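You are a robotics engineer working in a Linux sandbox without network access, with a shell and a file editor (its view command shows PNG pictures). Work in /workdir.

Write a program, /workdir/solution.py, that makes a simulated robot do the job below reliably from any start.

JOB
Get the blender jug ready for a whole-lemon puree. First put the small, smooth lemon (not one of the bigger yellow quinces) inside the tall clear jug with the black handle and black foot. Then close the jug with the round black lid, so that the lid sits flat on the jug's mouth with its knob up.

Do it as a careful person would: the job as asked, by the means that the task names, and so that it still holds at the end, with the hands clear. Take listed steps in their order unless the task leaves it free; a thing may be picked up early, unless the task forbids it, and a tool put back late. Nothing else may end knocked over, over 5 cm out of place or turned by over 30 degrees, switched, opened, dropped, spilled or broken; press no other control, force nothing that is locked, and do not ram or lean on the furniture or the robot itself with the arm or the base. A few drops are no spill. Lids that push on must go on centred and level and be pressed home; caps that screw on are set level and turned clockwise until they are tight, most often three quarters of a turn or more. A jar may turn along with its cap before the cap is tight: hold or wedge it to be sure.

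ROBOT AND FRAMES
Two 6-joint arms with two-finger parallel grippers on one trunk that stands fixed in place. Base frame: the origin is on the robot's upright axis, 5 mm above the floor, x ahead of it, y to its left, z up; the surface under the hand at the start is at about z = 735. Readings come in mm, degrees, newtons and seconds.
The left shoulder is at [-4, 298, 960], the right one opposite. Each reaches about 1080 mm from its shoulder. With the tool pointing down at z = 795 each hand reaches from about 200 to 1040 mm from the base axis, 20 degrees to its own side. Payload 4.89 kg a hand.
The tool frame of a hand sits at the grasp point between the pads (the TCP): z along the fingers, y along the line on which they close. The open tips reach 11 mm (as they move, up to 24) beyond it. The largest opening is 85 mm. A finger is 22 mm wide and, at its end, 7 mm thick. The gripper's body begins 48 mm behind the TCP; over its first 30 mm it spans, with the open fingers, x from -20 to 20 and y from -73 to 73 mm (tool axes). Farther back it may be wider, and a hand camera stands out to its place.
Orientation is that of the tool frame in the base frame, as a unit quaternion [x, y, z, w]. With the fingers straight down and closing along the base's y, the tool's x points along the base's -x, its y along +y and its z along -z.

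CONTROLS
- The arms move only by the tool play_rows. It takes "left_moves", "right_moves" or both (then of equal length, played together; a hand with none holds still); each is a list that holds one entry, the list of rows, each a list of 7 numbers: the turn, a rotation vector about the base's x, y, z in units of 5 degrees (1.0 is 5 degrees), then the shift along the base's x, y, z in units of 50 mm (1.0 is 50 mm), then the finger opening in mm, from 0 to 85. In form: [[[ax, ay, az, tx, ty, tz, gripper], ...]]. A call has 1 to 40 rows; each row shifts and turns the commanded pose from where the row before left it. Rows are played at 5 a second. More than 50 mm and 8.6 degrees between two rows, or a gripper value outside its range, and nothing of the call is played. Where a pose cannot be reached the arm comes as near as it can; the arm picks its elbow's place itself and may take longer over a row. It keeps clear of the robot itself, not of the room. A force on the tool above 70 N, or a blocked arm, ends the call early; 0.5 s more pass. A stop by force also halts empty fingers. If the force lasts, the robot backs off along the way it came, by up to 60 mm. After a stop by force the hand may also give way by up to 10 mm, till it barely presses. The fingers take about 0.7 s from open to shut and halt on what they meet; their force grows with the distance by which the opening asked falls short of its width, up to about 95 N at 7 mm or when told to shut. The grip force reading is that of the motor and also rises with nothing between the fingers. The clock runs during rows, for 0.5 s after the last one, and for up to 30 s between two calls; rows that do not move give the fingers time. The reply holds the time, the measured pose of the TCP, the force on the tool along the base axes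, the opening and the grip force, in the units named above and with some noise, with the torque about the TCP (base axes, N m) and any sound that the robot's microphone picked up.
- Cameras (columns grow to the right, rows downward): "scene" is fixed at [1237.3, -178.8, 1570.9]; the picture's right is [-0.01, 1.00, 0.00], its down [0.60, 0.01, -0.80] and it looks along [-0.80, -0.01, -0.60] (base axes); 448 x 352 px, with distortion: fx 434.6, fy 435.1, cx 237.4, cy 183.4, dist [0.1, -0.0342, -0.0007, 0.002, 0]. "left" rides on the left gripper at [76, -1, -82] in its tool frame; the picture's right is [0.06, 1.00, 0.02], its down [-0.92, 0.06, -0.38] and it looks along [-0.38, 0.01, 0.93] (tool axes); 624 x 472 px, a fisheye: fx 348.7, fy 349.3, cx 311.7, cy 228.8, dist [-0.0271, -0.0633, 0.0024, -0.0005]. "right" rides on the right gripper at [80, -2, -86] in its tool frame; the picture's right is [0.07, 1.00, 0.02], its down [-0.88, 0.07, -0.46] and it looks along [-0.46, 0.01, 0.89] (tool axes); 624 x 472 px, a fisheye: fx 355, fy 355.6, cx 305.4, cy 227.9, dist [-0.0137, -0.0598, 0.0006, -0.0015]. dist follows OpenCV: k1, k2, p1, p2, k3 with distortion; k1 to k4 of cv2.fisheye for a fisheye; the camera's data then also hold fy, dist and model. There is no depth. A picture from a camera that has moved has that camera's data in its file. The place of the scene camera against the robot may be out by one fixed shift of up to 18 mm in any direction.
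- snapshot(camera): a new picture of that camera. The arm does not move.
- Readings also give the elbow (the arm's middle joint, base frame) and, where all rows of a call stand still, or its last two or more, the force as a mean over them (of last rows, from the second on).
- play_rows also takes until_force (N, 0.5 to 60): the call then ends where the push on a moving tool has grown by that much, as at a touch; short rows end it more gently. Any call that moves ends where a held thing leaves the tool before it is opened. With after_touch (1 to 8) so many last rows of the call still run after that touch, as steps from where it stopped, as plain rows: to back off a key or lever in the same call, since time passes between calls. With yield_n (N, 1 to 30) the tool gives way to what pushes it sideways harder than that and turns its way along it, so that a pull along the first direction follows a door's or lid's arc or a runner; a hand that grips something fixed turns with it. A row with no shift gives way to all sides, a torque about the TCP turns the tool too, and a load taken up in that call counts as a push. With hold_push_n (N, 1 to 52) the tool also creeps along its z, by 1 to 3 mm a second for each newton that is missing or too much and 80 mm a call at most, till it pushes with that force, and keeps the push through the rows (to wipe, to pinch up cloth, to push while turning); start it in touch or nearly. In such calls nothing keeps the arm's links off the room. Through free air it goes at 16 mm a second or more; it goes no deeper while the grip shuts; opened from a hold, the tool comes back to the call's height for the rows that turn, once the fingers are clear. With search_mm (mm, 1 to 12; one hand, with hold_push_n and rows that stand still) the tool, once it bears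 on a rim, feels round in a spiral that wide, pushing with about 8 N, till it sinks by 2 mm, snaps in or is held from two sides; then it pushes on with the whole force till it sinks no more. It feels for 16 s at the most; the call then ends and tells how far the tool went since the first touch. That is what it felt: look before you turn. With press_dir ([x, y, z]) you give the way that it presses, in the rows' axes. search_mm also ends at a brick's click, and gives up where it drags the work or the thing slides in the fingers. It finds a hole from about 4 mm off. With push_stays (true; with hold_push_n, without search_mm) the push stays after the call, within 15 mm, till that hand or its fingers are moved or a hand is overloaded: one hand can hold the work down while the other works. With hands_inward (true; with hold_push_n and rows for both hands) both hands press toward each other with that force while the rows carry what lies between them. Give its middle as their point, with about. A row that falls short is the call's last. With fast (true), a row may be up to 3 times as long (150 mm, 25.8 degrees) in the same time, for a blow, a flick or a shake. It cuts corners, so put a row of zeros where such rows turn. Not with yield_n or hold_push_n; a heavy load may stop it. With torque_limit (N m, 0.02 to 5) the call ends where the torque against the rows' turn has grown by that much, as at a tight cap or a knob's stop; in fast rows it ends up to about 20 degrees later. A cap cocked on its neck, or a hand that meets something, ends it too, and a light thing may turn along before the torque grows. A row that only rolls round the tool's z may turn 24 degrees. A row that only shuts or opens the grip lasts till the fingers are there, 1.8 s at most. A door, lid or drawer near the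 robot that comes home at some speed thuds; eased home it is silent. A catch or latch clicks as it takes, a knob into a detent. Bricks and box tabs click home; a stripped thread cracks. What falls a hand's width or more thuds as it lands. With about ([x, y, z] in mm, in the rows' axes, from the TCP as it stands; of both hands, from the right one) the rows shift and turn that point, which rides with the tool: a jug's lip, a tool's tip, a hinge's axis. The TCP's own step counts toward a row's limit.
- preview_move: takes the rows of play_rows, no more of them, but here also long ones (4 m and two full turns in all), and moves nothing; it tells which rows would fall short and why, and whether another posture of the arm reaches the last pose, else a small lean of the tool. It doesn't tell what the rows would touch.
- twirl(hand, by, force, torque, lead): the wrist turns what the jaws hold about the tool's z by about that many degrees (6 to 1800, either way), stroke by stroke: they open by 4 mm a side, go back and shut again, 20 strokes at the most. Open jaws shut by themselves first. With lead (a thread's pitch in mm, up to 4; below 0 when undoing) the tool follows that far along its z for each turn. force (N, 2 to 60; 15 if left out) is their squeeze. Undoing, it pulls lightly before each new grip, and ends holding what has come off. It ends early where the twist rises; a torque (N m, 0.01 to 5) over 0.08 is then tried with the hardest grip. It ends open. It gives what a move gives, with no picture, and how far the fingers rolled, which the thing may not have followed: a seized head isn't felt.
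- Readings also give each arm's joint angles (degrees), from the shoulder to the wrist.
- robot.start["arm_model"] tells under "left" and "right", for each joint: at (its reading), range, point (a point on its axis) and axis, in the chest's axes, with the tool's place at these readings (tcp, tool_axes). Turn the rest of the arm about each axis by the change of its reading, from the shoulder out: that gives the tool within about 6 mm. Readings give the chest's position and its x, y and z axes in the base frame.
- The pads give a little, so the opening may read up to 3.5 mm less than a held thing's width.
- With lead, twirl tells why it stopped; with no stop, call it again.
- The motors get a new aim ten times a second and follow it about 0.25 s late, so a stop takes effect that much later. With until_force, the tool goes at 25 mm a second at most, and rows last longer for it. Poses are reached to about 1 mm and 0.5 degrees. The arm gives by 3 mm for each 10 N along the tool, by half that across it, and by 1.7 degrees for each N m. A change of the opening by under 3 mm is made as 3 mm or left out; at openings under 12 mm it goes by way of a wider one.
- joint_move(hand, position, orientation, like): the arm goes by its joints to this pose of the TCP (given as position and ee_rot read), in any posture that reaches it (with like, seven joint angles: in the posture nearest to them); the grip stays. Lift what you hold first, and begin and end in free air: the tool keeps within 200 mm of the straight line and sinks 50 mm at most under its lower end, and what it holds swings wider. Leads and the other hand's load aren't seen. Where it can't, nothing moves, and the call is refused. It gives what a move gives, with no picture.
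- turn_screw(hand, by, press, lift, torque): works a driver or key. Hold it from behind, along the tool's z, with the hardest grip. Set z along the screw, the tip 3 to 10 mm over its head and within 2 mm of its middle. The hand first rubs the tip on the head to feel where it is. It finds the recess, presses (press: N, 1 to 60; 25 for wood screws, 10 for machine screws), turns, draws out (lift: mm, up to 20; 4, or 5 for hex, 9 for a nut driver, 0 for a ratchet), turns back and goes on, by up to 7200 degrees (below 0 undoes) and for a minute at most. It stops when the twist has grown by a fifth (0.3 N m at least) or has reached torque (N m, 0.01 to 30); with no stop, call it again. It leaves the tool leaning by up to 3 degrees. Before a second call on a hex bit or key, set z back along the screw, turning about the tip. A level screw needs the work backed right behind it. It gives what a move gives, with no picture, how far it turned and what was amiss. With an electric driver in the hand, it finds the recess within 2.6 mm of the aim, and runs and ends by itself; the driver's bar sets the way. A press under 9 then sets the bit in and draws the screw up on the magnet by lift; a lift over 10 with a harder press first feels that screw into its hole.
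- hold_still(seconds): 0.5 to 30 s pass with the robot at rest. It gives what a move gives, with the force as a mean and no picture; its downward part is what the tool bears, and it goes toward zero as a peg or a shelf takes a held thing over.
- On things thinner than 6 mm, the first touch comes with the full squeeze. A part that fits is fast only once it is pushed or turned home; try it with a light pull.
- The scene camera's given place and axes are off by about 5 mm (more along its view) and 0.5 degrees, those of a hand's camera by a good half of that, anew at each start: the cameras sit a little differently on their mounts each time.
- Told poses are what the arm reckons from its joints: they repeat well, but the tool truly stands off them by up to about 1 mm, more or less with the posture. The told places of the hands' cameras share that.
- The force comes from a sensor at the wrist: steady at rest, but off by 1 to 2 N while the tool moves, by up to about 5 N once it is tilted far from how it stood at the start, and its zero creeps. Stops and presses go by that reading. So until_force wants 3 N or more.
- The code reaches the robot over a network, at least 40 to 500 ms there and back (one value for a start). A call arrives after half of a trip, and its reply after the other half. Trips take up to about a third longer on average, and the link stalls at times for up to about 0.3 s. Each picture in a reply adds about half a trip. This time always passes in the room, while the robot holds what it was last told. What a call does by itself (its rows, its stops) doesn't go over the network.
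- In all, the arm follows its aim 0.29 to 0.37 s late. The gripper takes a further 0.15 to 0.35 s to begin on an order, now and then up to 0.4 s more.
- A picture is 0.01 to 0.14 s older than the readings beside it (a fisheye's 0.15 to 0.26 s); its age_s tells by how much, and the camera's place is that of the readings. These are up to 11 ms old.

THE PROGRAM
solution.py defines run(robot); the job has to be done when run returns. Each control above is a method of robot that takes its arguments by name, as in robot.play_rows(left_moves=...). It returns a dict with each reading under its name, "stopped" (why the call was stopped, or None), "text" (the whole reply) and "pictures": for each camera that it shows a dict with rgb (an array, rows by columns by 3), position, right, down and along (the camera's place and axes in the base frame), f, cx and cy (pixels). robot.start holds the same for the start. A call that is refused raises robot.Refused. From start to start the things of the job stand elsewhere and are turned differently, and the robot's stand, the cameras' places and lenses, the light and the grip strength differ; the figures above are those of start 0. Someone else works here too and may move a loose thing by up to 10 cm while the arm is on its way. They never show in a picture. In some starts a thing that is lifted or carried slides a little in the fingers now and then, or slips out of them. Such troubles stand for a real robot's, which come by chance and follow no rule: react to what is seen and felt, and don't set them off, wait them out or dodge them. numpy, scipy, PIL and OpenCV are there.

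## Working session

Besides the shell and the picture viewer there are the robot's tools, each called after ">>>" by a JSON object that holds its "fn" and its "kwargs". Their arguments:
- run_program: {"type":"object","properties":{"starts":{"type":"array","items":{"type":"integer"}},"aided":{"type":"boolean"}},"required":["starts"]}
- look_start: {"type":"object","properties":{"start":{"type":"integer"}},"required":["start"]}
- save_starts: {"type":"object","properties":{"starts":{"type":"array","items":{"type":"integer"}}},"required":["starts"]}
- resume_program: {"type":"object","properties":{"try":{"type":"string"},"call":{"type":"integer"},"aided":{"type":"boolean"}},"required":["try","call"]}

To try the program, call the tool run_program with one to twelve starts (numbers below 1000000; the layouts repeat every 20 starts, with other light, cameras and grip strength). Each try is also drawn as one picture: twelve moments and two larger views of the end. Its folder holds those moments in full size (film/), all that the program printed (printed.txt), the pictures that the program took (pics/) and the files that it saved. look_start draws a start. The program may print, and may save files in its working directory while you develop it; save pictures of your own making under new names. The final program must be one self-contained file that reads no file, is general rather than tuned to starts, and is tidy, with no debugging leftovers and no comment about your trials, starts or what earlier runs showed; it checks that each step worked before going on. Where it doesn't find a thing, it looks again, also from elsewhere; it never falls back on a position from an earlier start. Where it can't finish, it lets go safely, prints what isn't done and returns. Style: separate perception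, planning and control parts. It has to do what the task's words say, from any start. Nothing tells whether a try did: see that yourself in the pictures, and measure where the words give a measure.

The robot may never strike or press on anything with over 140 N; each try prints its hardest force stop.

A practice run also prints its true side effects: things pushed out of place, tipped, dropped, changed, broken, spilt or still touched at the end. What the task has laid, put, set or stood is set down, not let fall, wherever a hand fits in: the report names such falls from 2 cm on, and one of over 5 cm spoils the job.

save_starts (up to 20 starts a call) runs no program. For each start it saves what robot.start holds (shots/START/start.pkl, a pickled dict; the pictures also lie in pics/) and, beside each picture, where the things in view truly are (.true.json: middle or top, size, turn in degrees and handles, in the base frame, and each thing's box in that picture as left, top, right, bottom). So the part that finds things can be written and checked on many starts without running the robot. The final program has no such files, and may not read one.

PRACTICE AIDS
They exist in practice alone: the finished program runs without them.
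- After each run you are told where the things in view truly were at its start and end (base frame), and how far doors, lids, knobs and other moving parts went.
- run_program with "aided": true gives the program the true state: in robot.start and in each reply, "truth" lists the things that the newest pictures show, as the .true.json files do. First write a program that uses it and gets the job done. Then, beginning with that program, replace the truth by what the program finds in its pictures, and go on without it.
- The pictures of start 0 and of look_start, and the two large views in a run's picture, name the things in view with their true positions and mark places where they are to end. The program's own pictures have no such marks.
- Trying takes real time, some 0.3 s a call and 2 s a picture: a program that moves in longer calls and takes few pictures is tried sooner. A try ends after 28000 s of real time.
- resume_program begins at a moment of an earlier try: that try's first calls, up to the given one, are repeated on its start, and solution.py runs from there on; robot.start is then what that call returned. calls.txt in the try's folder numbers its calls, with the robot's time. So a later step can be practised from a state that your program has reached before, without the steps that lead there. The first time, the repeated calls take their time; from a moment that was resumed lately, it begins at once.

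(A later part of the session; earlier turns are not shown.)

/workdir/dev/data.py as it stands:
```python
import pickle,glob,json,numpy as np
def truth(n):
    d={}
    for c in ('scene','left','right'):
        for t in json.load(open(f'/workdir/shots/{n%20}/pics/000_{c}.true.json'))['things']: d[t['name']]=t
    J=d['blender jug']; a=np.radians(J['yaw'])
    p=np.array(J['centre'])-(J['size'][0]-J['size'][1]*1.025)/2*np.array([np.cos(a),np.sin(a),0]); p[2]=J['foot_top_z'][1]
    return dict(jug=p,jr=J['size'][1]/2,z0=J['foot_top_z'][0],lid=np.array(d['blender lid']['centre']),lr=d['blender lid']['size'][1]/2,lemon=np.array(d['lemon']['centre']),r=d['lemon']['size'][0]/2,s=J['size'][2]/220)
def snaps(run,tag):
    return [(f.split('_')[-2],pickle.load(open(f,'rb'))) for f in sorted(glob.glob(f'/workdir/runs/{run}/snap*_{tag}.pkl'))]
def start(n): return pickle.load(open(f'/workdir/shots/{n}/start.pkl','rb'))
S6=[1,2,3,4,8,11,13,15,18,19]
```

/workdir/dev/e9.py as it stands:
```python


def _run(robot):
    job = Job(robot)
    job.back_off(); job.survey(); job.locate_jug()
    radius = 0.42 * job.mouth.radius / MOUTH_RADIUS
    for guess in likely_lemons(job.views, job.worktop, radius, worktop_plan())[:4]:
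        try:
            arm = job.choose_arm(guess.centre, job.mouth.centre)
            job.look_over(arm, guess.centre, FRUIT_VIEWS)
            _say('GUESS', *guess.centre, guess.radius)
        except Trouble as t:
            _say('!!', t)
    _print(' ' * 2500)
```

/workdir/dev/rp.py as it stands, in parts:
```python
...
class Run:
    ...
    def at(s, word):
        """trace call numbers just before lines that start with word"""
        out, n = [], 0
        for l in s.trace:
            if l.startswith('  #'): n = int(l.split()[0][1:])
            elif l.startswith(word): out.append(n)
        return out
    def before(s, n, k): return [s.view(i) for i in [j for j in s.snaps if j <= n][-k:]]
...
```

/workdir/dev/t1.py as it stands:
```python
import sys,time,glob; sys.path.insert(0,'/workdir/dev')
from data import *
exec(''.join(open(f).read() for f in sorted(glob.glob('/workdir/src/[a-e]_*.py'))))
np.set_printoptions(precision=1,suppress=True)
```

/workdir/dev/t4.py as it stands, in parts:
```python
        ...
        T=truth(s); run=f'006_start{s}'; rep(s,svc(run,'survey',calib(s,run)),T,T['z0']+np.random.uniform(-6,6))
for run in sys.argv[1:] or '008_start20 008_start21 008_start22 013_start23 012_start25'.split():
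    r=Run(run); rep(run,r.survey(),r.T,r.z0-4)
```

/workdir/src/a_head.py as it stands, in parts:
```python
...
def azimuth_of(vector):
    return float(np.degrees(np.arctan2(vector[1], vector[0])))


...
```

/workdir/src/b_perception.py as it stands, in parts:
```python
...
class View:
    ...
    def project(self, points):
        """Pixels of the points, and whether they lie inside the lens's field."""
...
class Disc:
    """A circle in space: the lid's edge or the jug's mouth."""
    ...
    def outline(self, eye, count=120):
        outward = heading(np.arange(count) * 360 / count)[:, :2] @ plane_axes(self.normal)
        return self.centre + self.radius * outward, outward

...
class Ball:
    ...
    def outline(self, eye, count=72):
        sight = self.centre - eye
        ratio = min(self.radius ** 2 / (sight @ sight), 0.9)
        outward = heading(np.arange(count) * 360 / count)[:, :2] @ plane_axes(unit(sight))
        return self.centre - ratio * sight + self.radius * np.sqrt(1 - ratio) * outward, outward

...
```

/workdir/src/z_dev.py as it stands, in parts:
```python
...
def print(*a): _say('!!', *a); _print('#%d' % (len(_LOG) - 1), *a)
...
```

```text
truly, at the start (base frame, mm): lemon middle [691.0, -438.0, 708.0], turned -95.0 degrees; blender jug middle [465.0, 41.0, 778.0], turned -90.0 degrees; blender lid middle [465.0, 226.0, 698.0], turned -81.0 degrees; lid safety pin middle [465.0, -5.0, 873.0], slid to -0.0 (shut 0.0, open 5.0); measuring jug middle [720.0, 244.0, 750.0], turned 130.0 degrees; screw cap middle [703.0, 2.0, 795.0], turned -177.0 degrees; stock bottle middle [703.0, 2.0, 741.0], turned -177.0 degrees; lid middle [897.0, 514.0, 938.0], turned -127.0 degrees; pestle middle [608.0, 420.0, 698.0], turned -110.0 degrees
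truly, at the end (base frame, mm): lemon middle [691.0, -438.0, 708.0], turned -95.0 degrees; blender jug middle [465.0, 41.0, 778.0], turned -90.0 degrees; blender lid middle [465.0, 226.0, 698.0], turned -81.0 degrees; lid middle [897.0, 514.0, 938.0], turned -127.0 degrees; olive oil bottle middle [897.0, 514.0, 812.0], turned -127.0 degrees; open primrose flower middle [389.0, -450.0, 763.0], turned -95.0 degrees; mixing beaker middle [386.0, -445.0, 762.0], turned -157.0 degrees; peppermint sprig middle [379.0, -442.0, 751.0], turned -95.0 degrees; lid middle [821.0, 825.0, 764.0], turned -95.0 degrees; quince middle [846.0, 650.0, 712.0], turned -95.0 degrees; quince middle [898.0, 730.0, 712.0], turned -25.0 degrees; wooden spoon middle [397.0, -761.0, 832.0], turned 23.0 degrees; red rose middle [388.0, -315.0, 750.0], turned -95.0 degrees; bunch of leaves middle [386.0, -445.0, 706.0], turned -95.0 degrees; evening primrose flower middle [433.0, -317.0, 745.0], turned -93.0 degrees; white yarrow sprig middle [402.0, -376.0, 724.0], turned -94.0 degrees
truly, parts that move: lid safety pin slides from 0 (shut) to 5 (open) mm: -0 at the start, -0 to -0 on the way, -0 at the end; spray button slides from 0 (shut) to 4 (open) mm: -0 at the start, -0 to -0 on the way, -0 at the end
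                                                                                                                                                                                                                                                                                                                                                                                                                                                                                                                                                                                                                                                                                                                                                                                                                                                                                                                                                                                                                                                                                                                                                                                                                                                                                                                                                                                                                                                                                                                                                                                                                                                                                                                                                                                                                                                                                                                                                                                                                                                                                                                                                                                                                                                                                                                                                                                                                                                                                                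                                                                                             
cpu 7

start 32: the program ran to its end; ended at 79 s after 41 calls; force stops 0; side effects: none; picture: runs/014_start32/film.png
truly, at the start (base frame, mm): lemon middle [699.0, -419.0, 703.0], turned -95.0 degrees; blender jug middle [649.0, 9.0, 772.0], turned -7.0 degrees; blender lid middle [499.0, 210.0, 693.0], turned -175.0 degrees; evening primrose flower middle [445.0, -301.0, 739.0], turned -93.0 degrees; pink rose middle [429.0, -264.0, 742.0], turned -83.0 degrees; mallow flower middle [473.0, -288.0, 729.0], turned -95.0 degrees; red rose middle [401.0, -300.0, 744.0], turned -95.0 degrees; open primrose flower middle [403.0, -432.0, 757.0], turned -95.0 degrees; lemon balm sprig middle [471.0, -331.0, 717.0], turned -93.0 degrees; thyme sprig middle [493.0, -329.0, 707.0], turned -94.0 degrees; mint sprig middle [479.0, -297.0, 712.0], turned -96.0 degrees; short yarrow sprig middle [413.0, -289.0, 708.0], turned -95.0 degrees; rosemary sprig middle [459.0, -355.0, 710.0], turned -93.0 degrees; rosebud sprig middle [455.0, -359.0, 717.0], turned -93.0 degrees; mixing beaker middle [399.0, -427.0, 756.0], turned -157.0 degrees; white yarrow sprig middle [414.0, -359.0, 718.0], turned -92.0 degrees
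truly, at the end (base frame, mm): lemon middle [699.0, -419.0, 703.0], turned -95.0 degrees; blender jug middle [649.0, 9.0, 772.0], turned -7.0 degrees; blender lid middle [499.0, 210.0, 693.0], turned -175.0 degrees; lid middle [902.0, 561.0, 934.0], turned -77.0 degrees; olive oil bottle middle [902.0, 561.0, 807.0], turned -77.0 degrees; open primrose flower middle [403.0, -432.0, 757.0], turned -95.0 degrees; mixing beaker middle [399.0, -427.0, 756.0], turned -157.0 degrees; peppermint sprig middle [392.0, -424.0, 745.0], turned -95.0 degrees; lid middle [822.0, 823.0, 760.0], turned -95.0 degrees; quince middle [847.0, 652.0, 706.0], turned -95.0 degrees; wooden spoon middle [411.0, -737.0, 825.0], turned 24.0 degrees; quince middle [897.0, 730.0, 706.0], turned -25.0 degrees; red rose middle [401.0, -300.0, 744.0], turned -95.0 degrees; evening primrose flower middle [445.0, -301.0, 739.0], turned -93.0 degrees; honey jar middle [822.0, 823.0, 719.0], turned -95.0 degrees; white yarrow sprig middle [414.0, -359.0, 718.0], turned -92.0 degrees
truly, parts that move: lid safety pin slides from 0 (shut) to 5 (open) mm: -0 at the start, -0 to -0 on the way, -0 at the end; spray button slides from 0 (shut) to 5 (open) mm: -0 at the start, -0 to -0 on the way, -0 at the end
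                                                                                                                                                                                                                                                                                                                                                                                                                                                                                                                                                                                                                                                                                                                                                                                                                                                                                                                                                                                                                                                                                                                                                                                                                                                                                                                                                                                                                                                                                                                                                                                                                                                                                                                                                                                                                                                                                                                                                                                                                                                                                                                                                                                                                                                                                                                                                                                                                                                                                                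                                                                                             
cpu 8

start 33: the program ran to its end; ended at 72 s after 39 calls; force stops 0; side effects: none; picture: runs/014_start33/film.png
truly, at the start (base frame, mm): lemon middle [796.0, -267.0, 760.0], turned -85.0 degrees; blender jug middle [466.0, 159.0, 827.0], turned -145.0 degrees; blender lid middle [452.0, 343.0, 750.0], turned -9.0 degrees; lid safety pin middle [431.0, 134.0, 918.0], slid to -0.0 (shut 0.0, open 5.0); pink rose middle [503.0, -168.0, 799.0], turned -85.0 degrees; evening primrose flower middle [532.0, -196.0, 795.0], turned -83.0 degrees; red rose middle [489.0, -202.0, 802.0], turned -85.0 degrees; mint sprig middle [564.0, -187.0, 768.0], turned -86.0 degrees; short yarrow sprig middle [500.0, -190.0, 765.0], turned -85.0 degrees; clover sprig middle [504.0, -205.0, 760.0], turned -85.0 degrees; thyme sprig middle [584.0, -215.0, 764.0], turned -84.0 degrees; lemon balm sprig middle [562.0, -220.0, 773.0], turned -84.0 degrees; pink yarrow sprig middle [493.0, -243.0, 766.0], turned -85.0 degrees; white yarrow sprig middle [512.0, -257.0, 775.0], turned -83.0 degrees; rosemary sprig middle [555.0, -246.0, 767.0], turned -83.0 degrees; rosebud sprig middle [551.0, -250.0, 775.0], turned -82.0 degrees
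truly, at the end (base frame, mm): lemon middle [796.0, -267.0, 760.0], turned -85.0 degrees; blender jug middle [466.0, 159.0, 827.0], turned -145.0 degrees; blender lid middle [452.0, 343.0, 750.0], turned -9.0 degrees; lid middle [856.0, 665.0, 1009.0], turned -85.0 degrees; olive oil bottle middle [856.0, 665.0, 874.0], turned -85.0 degrees; lid middle [709.0, 949.0, 823.0], turned -85.0 degrees; quince middle [761.0, 788.0, 764.0], turned -85.0 degrees; wooden spoon middle [572.0, -622.0, 888.0], turned 33.0 degrees; quince middle [797.0, 872.0, 763.0], turned -15.0 degrees; open primrose flower middle [513.0, -329.0, 813.0], turned -85.0 degrees; honey jar middle [709.0, 949.0, 779.0], turned -85.0 degrees; teacup middle [744.0, 665.0, 763.0], turned 46.0 degrees; mixing beaker middle [509.0, -325.0, 812.0], turned -147.0 degrees; peppermint sprig middle [502.0, -323.0, 801.0], turned -85.0 degrees; wide cooking pot middle [596.0, -596.0, 838.0], turned -85.0 degrees; teaspoon middle [617.0, 696.0, 739.0], turned -52.0 degrees
truly, parts that move: lid safety pin slides from 0 (shut) to 5 (open) mm: -0 at the start, -0 to -0 on the way, -0 at the end; left heat knob turns from 0 (shut) to 130 (open) degrees: 0 at the start, 0 to 0 on the way, 0 at the end; spray button slides from 0 (shut) to 5 (open) mm: -0 at the start, -0 to -0 on the way, -0 at the end; dial turns from 0 (shut) to 355 (open) degrees: 0 at the start, 0 to 0 on the way, 0 at the end
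                                                                                                                                                                                                                                                                                                                                                                                                                                                                                                                                                                                                                                                                                                                                                                                                                                                                                                                                                                                                                                                                                                                                                                                                                                                                                                                                                                                                                                                                                                                                                                                                                                                                                                                                                                                                                                                                                                                                                                                                                                                                                                                                                                                                                                                                                                                                                                                                                                                                                                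                                                                                             
cpu 8

start 34: the program ran to its end; ended at 53 s after 30 calls; force stops 0; side effects: none; picture: runs/014_start34/film.png
truly, at the start (base frame, mm): lemon middle [702.0, -344.0, 774.0], turned -87.0 degrees; blender jug middle [352.0, 52.0, 842.0], turned 93.0 degrees; blender lid middle [353.0, 278.0, 764.0], turned -122.0 degrees; screw cap middle [617.0, 466.0, 884.0], turned -48.0 degrees; measuring jug middle [642.0, 311.0, 823.0], turned 153.0 degrees; evening primrose flower middle [438.0, -262.0, 809.0], turned -85.0 degrees; pink rose middle [409.0, -232.0, 814.0], turned -87.0 degrees; red rose middle [394.0, -267.0, 816.0], turned -87.0 degrees; mallow flower middle [463.0, -246.0, 799.0], turned -87.0 degrees; open primrose flower middle [413.0, -396.0, 827.0], turned -87.0 degrees; mixing beaker middle [409.0, -392.0, 826.0], turned -149.0 degrees; lemon balm sprig middle [467.0, -288.0, 787.0], turned -86.0 degrees; peppermint sprig middle [402.0, -389.0, 815.0], turned -87.0 degrees; thyme sprig middle [489.0, -283.0, 779.0], turned -87.0 degrees; mint sprig middle [470.0, -254.0, 782.0], turned -88.0 degrees; short yarrow sprig middle [405.0, -255.0, 779.0], turned -87.0 degrees
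truly, at the end (base frame, mm): lemon middle [702.0, -344.0, 774.0], turned -87.0 degrees; blender jug middle [352.0, 52.0, 842.0], turned 93.0 degrees; blender lid middle [353.0, 278.0, 764.0], turned -122.0 degrees; wooden spoon middle [497.0, -940.0, 905.0], turned 37.0 degrees; small cooking pot middle [537.0, -932.0, 854.0], turned -87.0 degrees; screw cap middle [787.0, -699.0, 1030.0], turned -141.0 degrees; wooden spoon middle [463.0, -694.0, 905.0], turned 31.0 degrees; double hot plate middle [512.0, -800.0, 777.0], turned -79.0 degrees; screw cap middle [617.0, 466.0, 884.0], turned -48.0 degrees; mortar middle [399.0, 511.0, 789.0], turned -58.0 degrees; lid middle [479.0, 605.0, 821.0], turned -130.0 degrees; right heat knob middle [412.0, -894.0, 773.0], turned to 0.0 degrees (shut 0.0, open 130.0); jar lid middle [704.0, -1198.0, 868.0], turned -157.0 degrees; wide cooking pot middle [488.0, -668.0, 854.0], turned -87.0 degrees; jar lid middle [402.0, 634.0, 793.0], turned -103.0 degrees; glass water bottle middle [787.0, -699.0, 891.0], turned -141.0 degrees
truly, parts that move: lid safety pin slides from 0 (shut) to 5 (open) mm: -0 at the start, -0 to -0 on the way, -0 at the end; kitchen scale tare button slides from 0 (shut) to 2 (open) mm: -0 at the start, -0 to -0 on the way, -0 at the end; right heat knob turns from 0 (shut) to 130 (open) degrees: 0 at the start, 0 to 0 on the way, 0 at the end; spray button slides from 0 (shut) to 5 (open) mm: -0 at the start, -0 to -0 on the way, -0 at the end
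CRASH    ~~~~^^^^^^^^^^^^^
  File "solution.py", line 1413, in _run
    job.back_off(); job.survey(); job.locate_jug()
                                  ~~~~~~~~~~~~~~^^
  File "solution.py", line 1113, in locate_jug
    raise Trouble("the jug is not in sight")
<run_path>.Trouble: the jug is not in sight

cpu 10

start 35: the program ran to its end; ended at 82 s after 40 calls; force stops 0; side effects: none; picture: runs/014_start35/film.png
truly, at the start (base frame, mm): lemon middle [762.0, -461.0, 728.0], turned -93.0 degrees; blender jug middle [555.0, 41.0, 802.0], turned -10.0 degrees; blender lid middle [565.0, 257.0, 717.0], turned 163.0 degrees; evening primrose flower middle [483.0, -340.0, 767.0], turned -92.0 degrees; pink rose middle [455.0, -305.0, 769.0], turned -94.0 degrees; mallow flower middle [513.0, -326.0, 755.0], turned -93.0 degrees; red rose middle [435.0, -340.0, 772.0], turned -93.0 degrees
truly, at the end (base frame, mm): lemon middle [762.0, -461.0, 728.0], turned -93.0 degrees; blender jug middle [555.0, 41.0, 802.0], turned -10.0 degrees; blender lid middle [565.0, 257.0, 717.0], turned 163.0 degrees; leafy quince middle [800.0, -498.0, 744.0], turned -93.0 degrees; screw cap middle [810.0, -859.0, 945.0], turned -147.0 degrees; mortar middle [501.0, 491.0, 740.0], turned -103.0 degrees; glass jar middle [762.0, -683.0, 756.0], turned -144.0 degrees; quince middle [719.0, -568.0, 731.0], turned -170.0 degrees; bottle cap middle [869.0, -413.0, 705.0], turned -106.0 degrees; loose thyme stalk middle [678.0, -434.0, 710.0], turned -93.0 degrees; spray button middle [668.0, -757.0, 779.0], slid to -0.0 (shut 0.0, open 4.0); plastic stopper middle [694.0, -385.0, 713.0], turned -93.0 degrees; crumpled tissue middle [723.0, -325.0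, 727.0]; glass water bottle middle [810.0, -859.0, 824.0], turned -147.0 degrees; table spoon middle [600.0, -638.0, 703.0], turned -5.0 degrees
truly, parts that move: spray button slides from 0 (shut) to 4 (open) mm: -0 at the start, -0 to -0 on the way, -0 at the end
                                                                                                                                                                                                                                                                                                                                                                                                                                                                                                                                                                                                                                                                                                                                                                                                                                                                                                                                                                                                                                                                                                                                                                                                                                                                                                                                                                                                                                                                                                                                                                                                                                                                                                                                                                                                                                                                                                                                                                                                                                                                                                                                                                                                                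                                                                                                                                                                                                                                                                                                                                                                             
cpu 7

start 36: the program ran to its end; ended at 68 s after 40 calls; force stops 0; side effects: none; picture: runs/014_start36/film.png
truly, at the start (base frame, mm): lemon middle [782.0, -417.0, 852.0], turned -91.0 degrees; blender jug middle [546.0, 28.0, 927.0], turned -91.0 degrees; blender lid middle [514.0, 248.0, 842.0], turned 134.0 degrees
truly, at the end (base frame, mm): lemon middle [782.0, -417.0, 852.0], turned -91.0 degrees; blender jug middle [546.0, 28.0, 927.0], turned -91.0 degrees; blender lid middle [514.0, 248.0, 842.0], turned 134.0 degrees; screw cap middle [849.0, -810.0, 1112.0], turned -144.0 degrees; glass jar middle [793.0, -638.0, 890.0], turned -141.0 degrees; spray button middle [703.0, -715.0, 927.0], slid to -0.0 (shut 0.0, open 6.0); leafy quince middle [822.0, -452.0, 868.0], turned -91.0 degrees; quince middle [749.0, -531.0, 855.0], turned -133.0 degrees; mortar middle [514.0, 472.0, 871.0], turned -47.0 degrees; glass water bottle middle [849.0, -810.0, 970.0], turned -144.0 degrees; lid middle [583.0, 596.0, 904.0], turned -79.0 degrees; jar lid middle [417.0, 668.0, 873.0], turned -60.0 degrees; bottle cap middle [914.0, -431.0, 831.0], turned -132.0 degrees; spray bottle middle [703.0, -715.0, 870.0], turned -148.0 degrees; table spoon middle [622.0, -625.0, 830.0], turned 6.0 degrees; loose thyme stalk middle [697.0, -393.0, 836.0], turned -91.0 degrees
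truly, parts that move: spray button slides from 0 (shut) to 6 (open) mm: -0 at the start, -0 to -0 on the way, -0 at the end
                                                                                                                                                                                                                                                                                                                                                                                                                                                                                                                                                                                                                                                                                                                                                                                                                                                                                                                                                                                                                                                                                                                                                                                                                                                                                                                                                                                                                                                                                                                                                                                                                                                                                                                                                                                                                                                                                                                                                                                                                                                                                                                                                                                                                                                                                                                                                                  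                                                                                                                                                                                                                           
cpu 8

start 37: the program ran to its end; ended at 87 s after 39 calls; force stops 0; side effects: none; picture: runs/014_start37/film.png
truly, at the start (base frame, mm): lemon middle [741.0, -408.0, 799.0], turned -92.0 degrees; blender jug middle [629.0, 70.0, 869.0], turned 175.0 degrees; blender lid middle [556.0, 275.0, 789.0], turned -19.0 degrees; pink rose middle [454.0, -269.0, 840.0], turned -92.0 degrees; red rose middle [436.0, -302.0, 843.0], turned -92.0 degrees; evening primrose flower middle [480.0, -301.0, 836.0], turned -89.0 degrees; short yarrow sprig middle [448.0, -291.0, 805.0], turned -92.0 degrees; clover sprig middle [451.0, -307.0, 799.0], turned -92.0 degrees; mint sprig middle [514.0, -296.0, 808.0], turned -93.0 degrees; bottle cap middle [444.0, -201.0, 780.0], turned -92.0 degrees; pink yarrow sprig middle [435.0, -345.0, 806.0], turned -92.0 degrees; thyme sprig middle [530.0, -327.0, 805.0], turned -92.0 degrees; lemon balm sprig middle [508.0, -330.0, 813.0], turned -91.0 degrees; white yarrow sprig middle [452.0, -361.0, 814.0], turned -90.0 degrees
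truly, at the end (base frame, mm): lemon middle [741.0, -408.0, 799.0], turned -92.0 degrees; blender jug middle [629.0, 70.0, 869.0], turned 175.0 degrees; blender lid middle [556.0, 275.0, 789.0], turned -19.0 degrees; lid middle [810.0, 843.0, 866.0], turned -92.0 degrees; open primrose flower middle [444.0, -434.0, 853.0], turned -92.0 degrees; honey jar middle [810.0, 843.0, 820.0], turned -92.0 degrees; mixing beaker middle [440.0, -430.0, 852.0], turned -154.0 degrees; peppermint sprig middle [433.0, -427.0, 841.0], turned -92.0 degrees; wooden spoon middle [466.0, -741.0, 933.0], turned 26.0 degrees; red rose middle [436.0, -302.0, 843.0], turned -92.0 degrees; quince middle [889.0, 753.0, 803.0], turned -22.0 degrees; white yarrow sprig middle [452.0, -361.0, 814.0], turned -90.0 degrees; evening primrose flower middle [480.0, -301.0, 836.0], turned -89.0 degrees; marigold sprig middle [475.0, -359.0, 812.0], turned -91.0 degrees; pink yarrow sprig middle [435.0, -345.0, 806.0], turned -92.0 degrees; pink rose middle [454.0, -269.0, 840.0], turned -92.0 degrees
truly, parts that move: spray button slides from 0 (shut) to 5 (open) mm: -0 at the start, -0 to -0 on the way, -0 at the end
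                                                                                                                                                                                                                                                                                                                                                                                                                                                                                                                                                                                                                                                                                                                                                                                                                                                                                                                                                                                                                                                                                                                                                                                                                                                                                                                                                                                                                                                                                                                                                                                                                                                                                                                                                                                                                                                                                                                                                                                                                                                                                                                                                                                                                                                                                                                                                                                                                                                                                                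                                                                                             
cpu 8
```

```bash
cd /workdir; grep -v "^  #" runs/014_start34/trace.txt | grep -v moved | cut -c1-220 | head -30; for r in runs/014_*; do echo $r; grep -E "find_jug_feet|^measure_disc|holds" $r/trace.txt | cut -c1-200; done
```

```text
mount_error [-0.8  4.2  4. ]
mount_error [ 2.8  2.8 -1.2]
find_lid <[352.2 276.8 760.2] r69.1 s0.89 t0.0 err lid [-0.8 -1.2 -3.8]>
find_jug_feet [[[350.   25.  768.5], 0.16], [[660.  305.  768.5], 0.09], [[ 570.  -895.   768.5], 0.05]]
track_mouth <[356.9  28.5 935. ] r65.0 s0.44 t0.0 err jug [ 3.7 -0.1 -3. ]>
measure_disc <[349.4  29.5 947.4] r61.7 s0.37 t0.0 err jug [-3.8  0.8  9.4]>
is_mouth False
track_mouth <[661.1 406.5 935. ] r65.0 s0.36 t0.0>
track_mouth <[625.3 505.5 935. ] r65.0 s0.30 t0.0>
track_mouth <[ 533.9 -927.   935. ] r65.0 s0.78 t0.0>
track_mouth <[ 528.7 -931.1  935. ] r65.0 s0.82 t0.0>
measure_disc <[ 536.7 -933.3  895.9] r82.7 s0.74 t0.0>
is_mouth False
Traceback (most recent call last):
  File "solution.py", line 1403, in run
    try: _run(_Rec(robot))
         ~~~~^^^^^^^^^^^^^
  File "solution.py", line 1413, in _run
    job.back_off(); job.survey(); job.locate_jug()
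                                  ~~~~~~~~~~~~~~^^
  File "solution.py", line 1113, in locate_jug
    raise Trouble("the jug is not in sight")
<run_path>.Trouble: the jug is not in sight

runs/014_start26
find_jug_feet [[[510.   75.  800.6], 0.24], [[795.  895.  800.6], 0.10], [[ 700.  -645.   800.6], 0.06]]
measure_disc <[507.8  80.8 985.3] r71.7 s0.91 t0.0 err jug [ 0.3 -0.7  0.3]>
holds_lemon False
runs/014_start27
find_jug_feet [[[440.   55.  706.9], 0.25], [[730.  860.  706.9], 0.12], [[ 685.  -590.   706.9], 0.08]]
measure_disc <[439.6  54.7 876.9] r67.3 s0.92 t0.0 err jug [-0.2 -0.4 -0.1]>
holds_lemon False
runs/014_start28
find_jug_feet [[[540.  185.  735.8], 0.25], [[ 825.  -440.   735.8], 0.09], [[ 795.  -265.   735.8], 0.07]]
measure_disc <[543.2 190.4 890.5] r67.0 s0.70 t0.0 err jug [ -0.3  -0.  -14.5]>
holds_lemon False
runs/014_start29
find_jug_feet [[[455.   50.  824.1], 0.24], [[ 770.  -645.   824.1], 0.08], [[745.  895.  824.1], 0.07]]
measure_disc <[ 454.3   51.2 1007.7] r71.2 s0.81 t0.0 err jug [-0.2  0.7 -0.3]>
holds_lemon False
runs/014_start30
find_jug_feet [[[595.   30.  743.3], 0.25], [[ 835.  -760.   743.3], 0.05]]
measure_disc <[598.7  32.4 913.5] r65.5 s0.88 t0.0 err jug [0.6 0.7 0.5]>
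holds_lemon False
runs/014_start31
find_jug_feet [[[460.   60.  705.3], 0.21], [[ 690.  -650.   705.3], 0.05]]
measure_disc <[464.9  64.9 868.8] r68.1 s0.55 t0.0 err jug [-0.1  0.1 -8.2]>
holds_lemon False
runs/014_start32
find_jug_feet [[[620.   10.  697.3], 0.23], [[ 705.  -615.   697.3], 0.10], [[750.  240.  697.3], 0.06]]
measure_disc <[625.1  12.6 869. ] r66.0 s0.88 t0.0 err jug [-0.2  0.7  0. ]>
holds_lemon False
runs/014_start33
find_jug_feet [[[485.  170.  753.5], 0.22], [[ 825.  -450.   753.5], 0.06], [[755.  370.  753.5], 0.05]]
measure_disc <[486.2 172.  911.9] r65.7 s0.61 t0.0 err jug [  1.   -0.4 -10.1]>
holds_lemon False
runs/014_start34
find_jug_feet [[[350.   25.  768.5], 0.16], [[660.  305.  768.5], 0.09], [[ 570.  -895.   768.5], 0.05]]
measure_disc <[349.4  29.5 947.4] r61.7 s0.37 t0.0 err jug [-3.8  0.8  9.4]>
measure_disc <[ 536.7 -933.3  895.9] r82.7 s0.74 t0.0>
runs/014_start35
find_jug_feet [[[530.   45.  723.7], 0.25], [[795.  260.  723.7], 0.07], [[895.  610.  723.7], 0.06]]
measure_disc <[530.4  45.8 907.1] r71.6 s0.87 t0.0 err jug [ 0.7  0.4 -0.9]>
holds_lemon False
runs/014_start36
find_jug_feet [[[550.  50. 850.], 0.21], [[780. 290. 850.], 0.08], [[ 325. -455.  850.], 0.05]]
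measure_disc <[ 545.7   54.  1022.2] r72.2 s0.73 t0.0 err jug [-0.8  0.3 -9.8]>
holds_lemon False
runs/014_start37
find_jug_feet [[[650.   70.  793.7], 0.25], [[ 750.  -610.   793.7], 0.07], [[ 835.  -735.   793.7], 0.06]]
measure_disc <[652.6  67.1 953.7] r67.8 s0.60 t0.0 err jug [ -0.2  -0.8 -12.3]>
holds_lemon False
```

```bash
cd /workdir && cat > dev/t5.py <<'E'
from t1 import *
from rp import Run
import os
def draw(v,shapes,sc=1.0):
    im=np.clip(v.rgb,0,255).astype(np.uint8)[...,::-1].copy()
    for sh,c in shapes:
        px,ok=v.project(sh.outline(v.position,60)[0])
        for p in px[ok]: cv2.circle(im,(int(round(p[0]*16)),int(round(p[1]*16))),12,c,-1,cv2.LINE_AA,4)
    return cv2.resize(im,None,fx=sc,fy=sc,interpolation=cv2.INTER_AREA)
def save(ims,cols,out='/workdir/v/a.jpg'):
    ims=list(ims)
    while len(ims)%cols: ims.append(np.zeros_like(ims[0]))
    cv2.imwrite(out,np.vstack([np.hstack(ims[i:i+cols]) for i in range(0,len(ims),cols)]),[1,92])
if __name__=='__main__':
    ims=[]
    for n in sys.argv[1:]:
        r=Run('014_start'+n); V=r.before(r.at('track_mouth')[0],2)
        ims+=[draw(v,[(Disc(r.T['jug'],r.T['jr']+1.3),(0,0,255))]) for v in V]
    save(ims,2)
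E
rm -f v/a.jpg; python3 dev/t5.py 34 28 37
```

```text
(no output)
```

View /workdir/v/a.jpg

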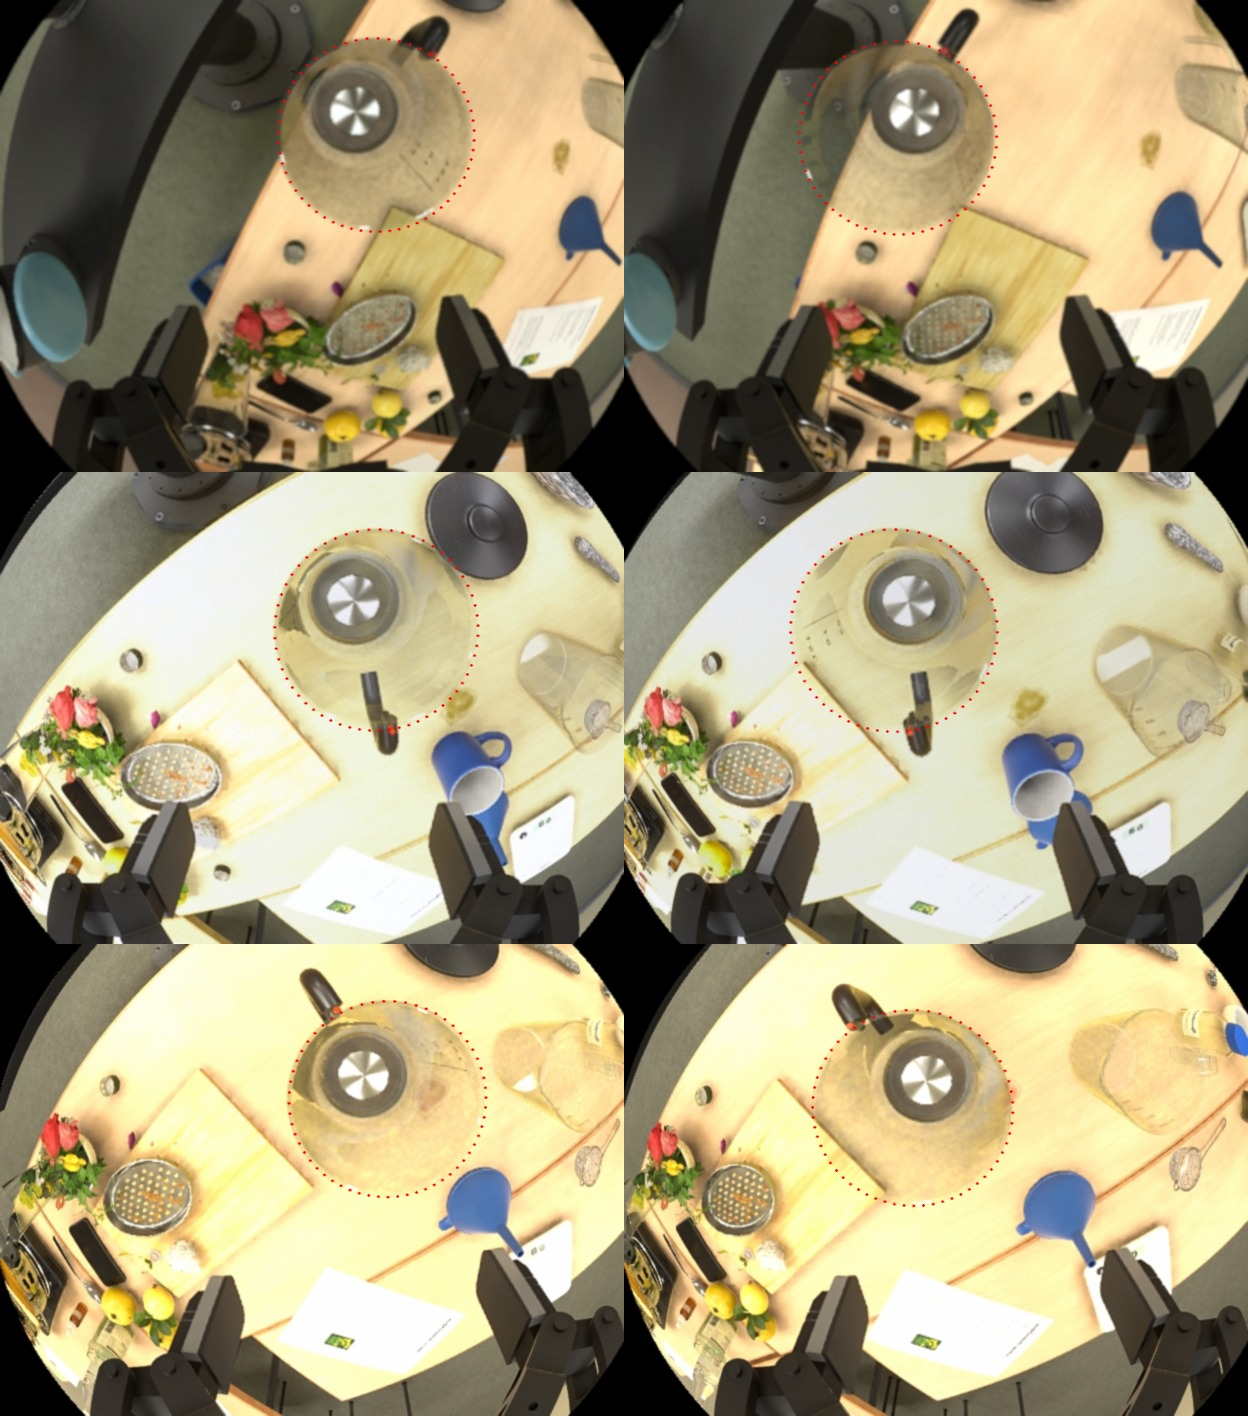

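```bash
cd /workdir && cat > dev/t6.py <<'E'
from t5 import *
ims=[]
for n in sys.argv[1:]:
    r=Run('014_start'+n); V=r.before(r.at('track_mouth')[0],2); D=Disc(r.T['jug'],r.T['jr']+1.3)
    print(n,V[0].hand,r.mount[V[0].hand],r.T['jug'],[ (t['foot_top_z'],t['size']) for _,_,d in r.L[:r.at('track_mouth')[0]+1] for t in d.get('truth') or [] if isinstance(t,dict) and t['name']=='blender jug'][-1])
    for v in V:
        c=v.project(D.centre)[0]; x0,y0=int(c[0])-115,int(c[1])-115
        im=np.clip(v.rgb,0,255).astype(np.uint8)[y0:y0+230,x0:x0+230,::-1]; im=cv2.resize(im,None,fx=2.5,fy=2.5,interpolation=cv2.INTER_CUBIC)
        for p in v.project(D.outline(v.position,40)[0])[0]: cv2.circle(im,(int((p[0]-x0+.5)*2.5),int((p[1]-y0+.5)*2.5)),1,(0,0,255),-1)
        ims.append(im)
save(ims,2)
E
rm -f v/a.jpg; python3 dev/t6.py 28 37
```

```text
28 left [-1.8  2.2  3.5] [543.5 190.4 905. ] ([711.0, 905.0], [179.0, 129.0, 193.0])
37 left [-1.5  0.2  2.2] [652.8  67.9 966. ] ([771.0, 966.0], [181.0, 130.0, 195.0])
```

View /workdir/v/a.jpg

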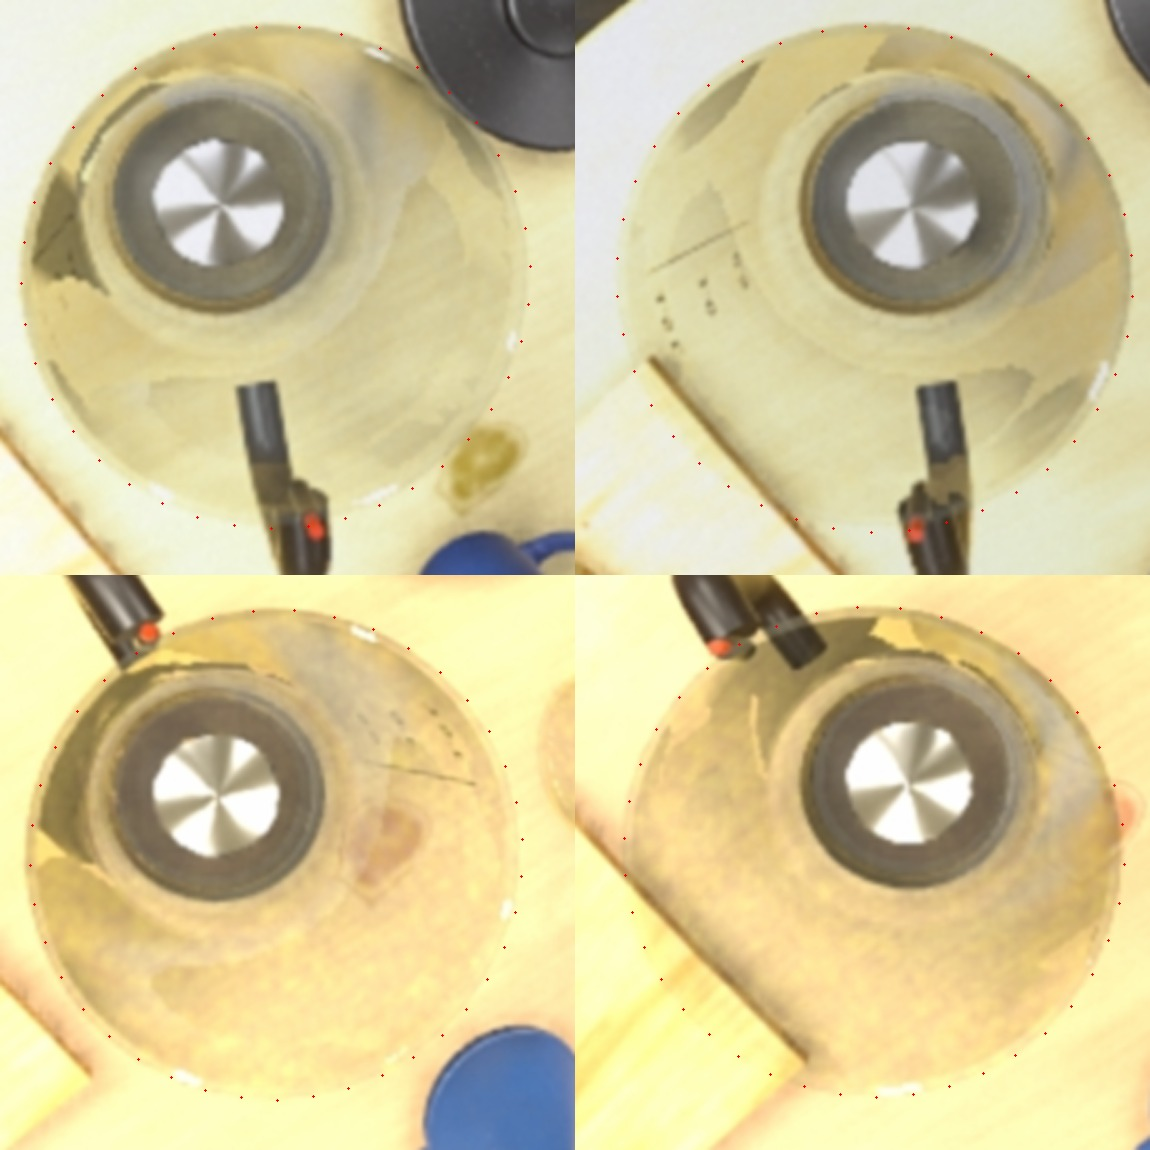

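```bash
cd /workdir && cat > dev/t7.py <<'E'
from t5 import *
RUNS=['008_start20','008_start21','008_start22','013_start23','012_start25']+['014_start%d'%n for n in range(26,38)]
if __name__=='__main__':
  ims=[]
  for run in RUNS:
    r=Run(run); V=r.before(r.at('track_mouth')[0],2); D=Disc(r.T['jug'],r.T['jr'])
    for v in V:
        P,O=D.outline(v.position,200); a0=int(azimuth_of(v.position-D.centre)/360*200); P,O=np.roll(P,-a0,0),np.roll(O,-a0,0)
        off=np.arange(-9,7,0.25); px=v.project(P[None]+off[:,None,None]*O[None])[0].astype(np.float32)
        im=cv2.remap(v.rgb,px[...,0],px[...,1],cv2.INTER_LINEAR); sh=-np.log(im.mean(2)+15); d=-np.gradient(sh,axis=0)*4
        g=np.repeat(np.clip(128+d*2000,0,255)[...,None],3,2)
        t=np.hstack([im[...,::-1],g]).astype(np.uint8); t=cv2.resize(t,None,fx=1.5,fy=1); t[-2:]=0; t[36,::10]=(0,0,255); cv2.putText(t,run[-2:],(2,10),0,.4,(255,0,0)); ims.append(t)
  save(ims,2)
E
rm -f v/a.jpg; python3 dev/t7.py
```

```text
Traceback (most recent call last):
  File "/workdir/dev/t7.py", line 6, in <module>
    r=Run(run); V=r.before(r.at('track_mouth')[0],2); D=Disc(r.T['jug'],r.T['jr'])
                           ~~~~~~~~~~~~~~~~~~~^^^
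IndexError: list index out of range
```

View /workdir/v/a.jpg

```text
The path /workdir/v/a.jpg does not exist. Please provide a valid path.
```

```bash
cd /workdir && sed -i "s/r.at('track_mouth')\[0\]/r.at('measure_disc')[0]/" dev/t7.py; python3 dev/t7.py
```

```text
(no output)
```

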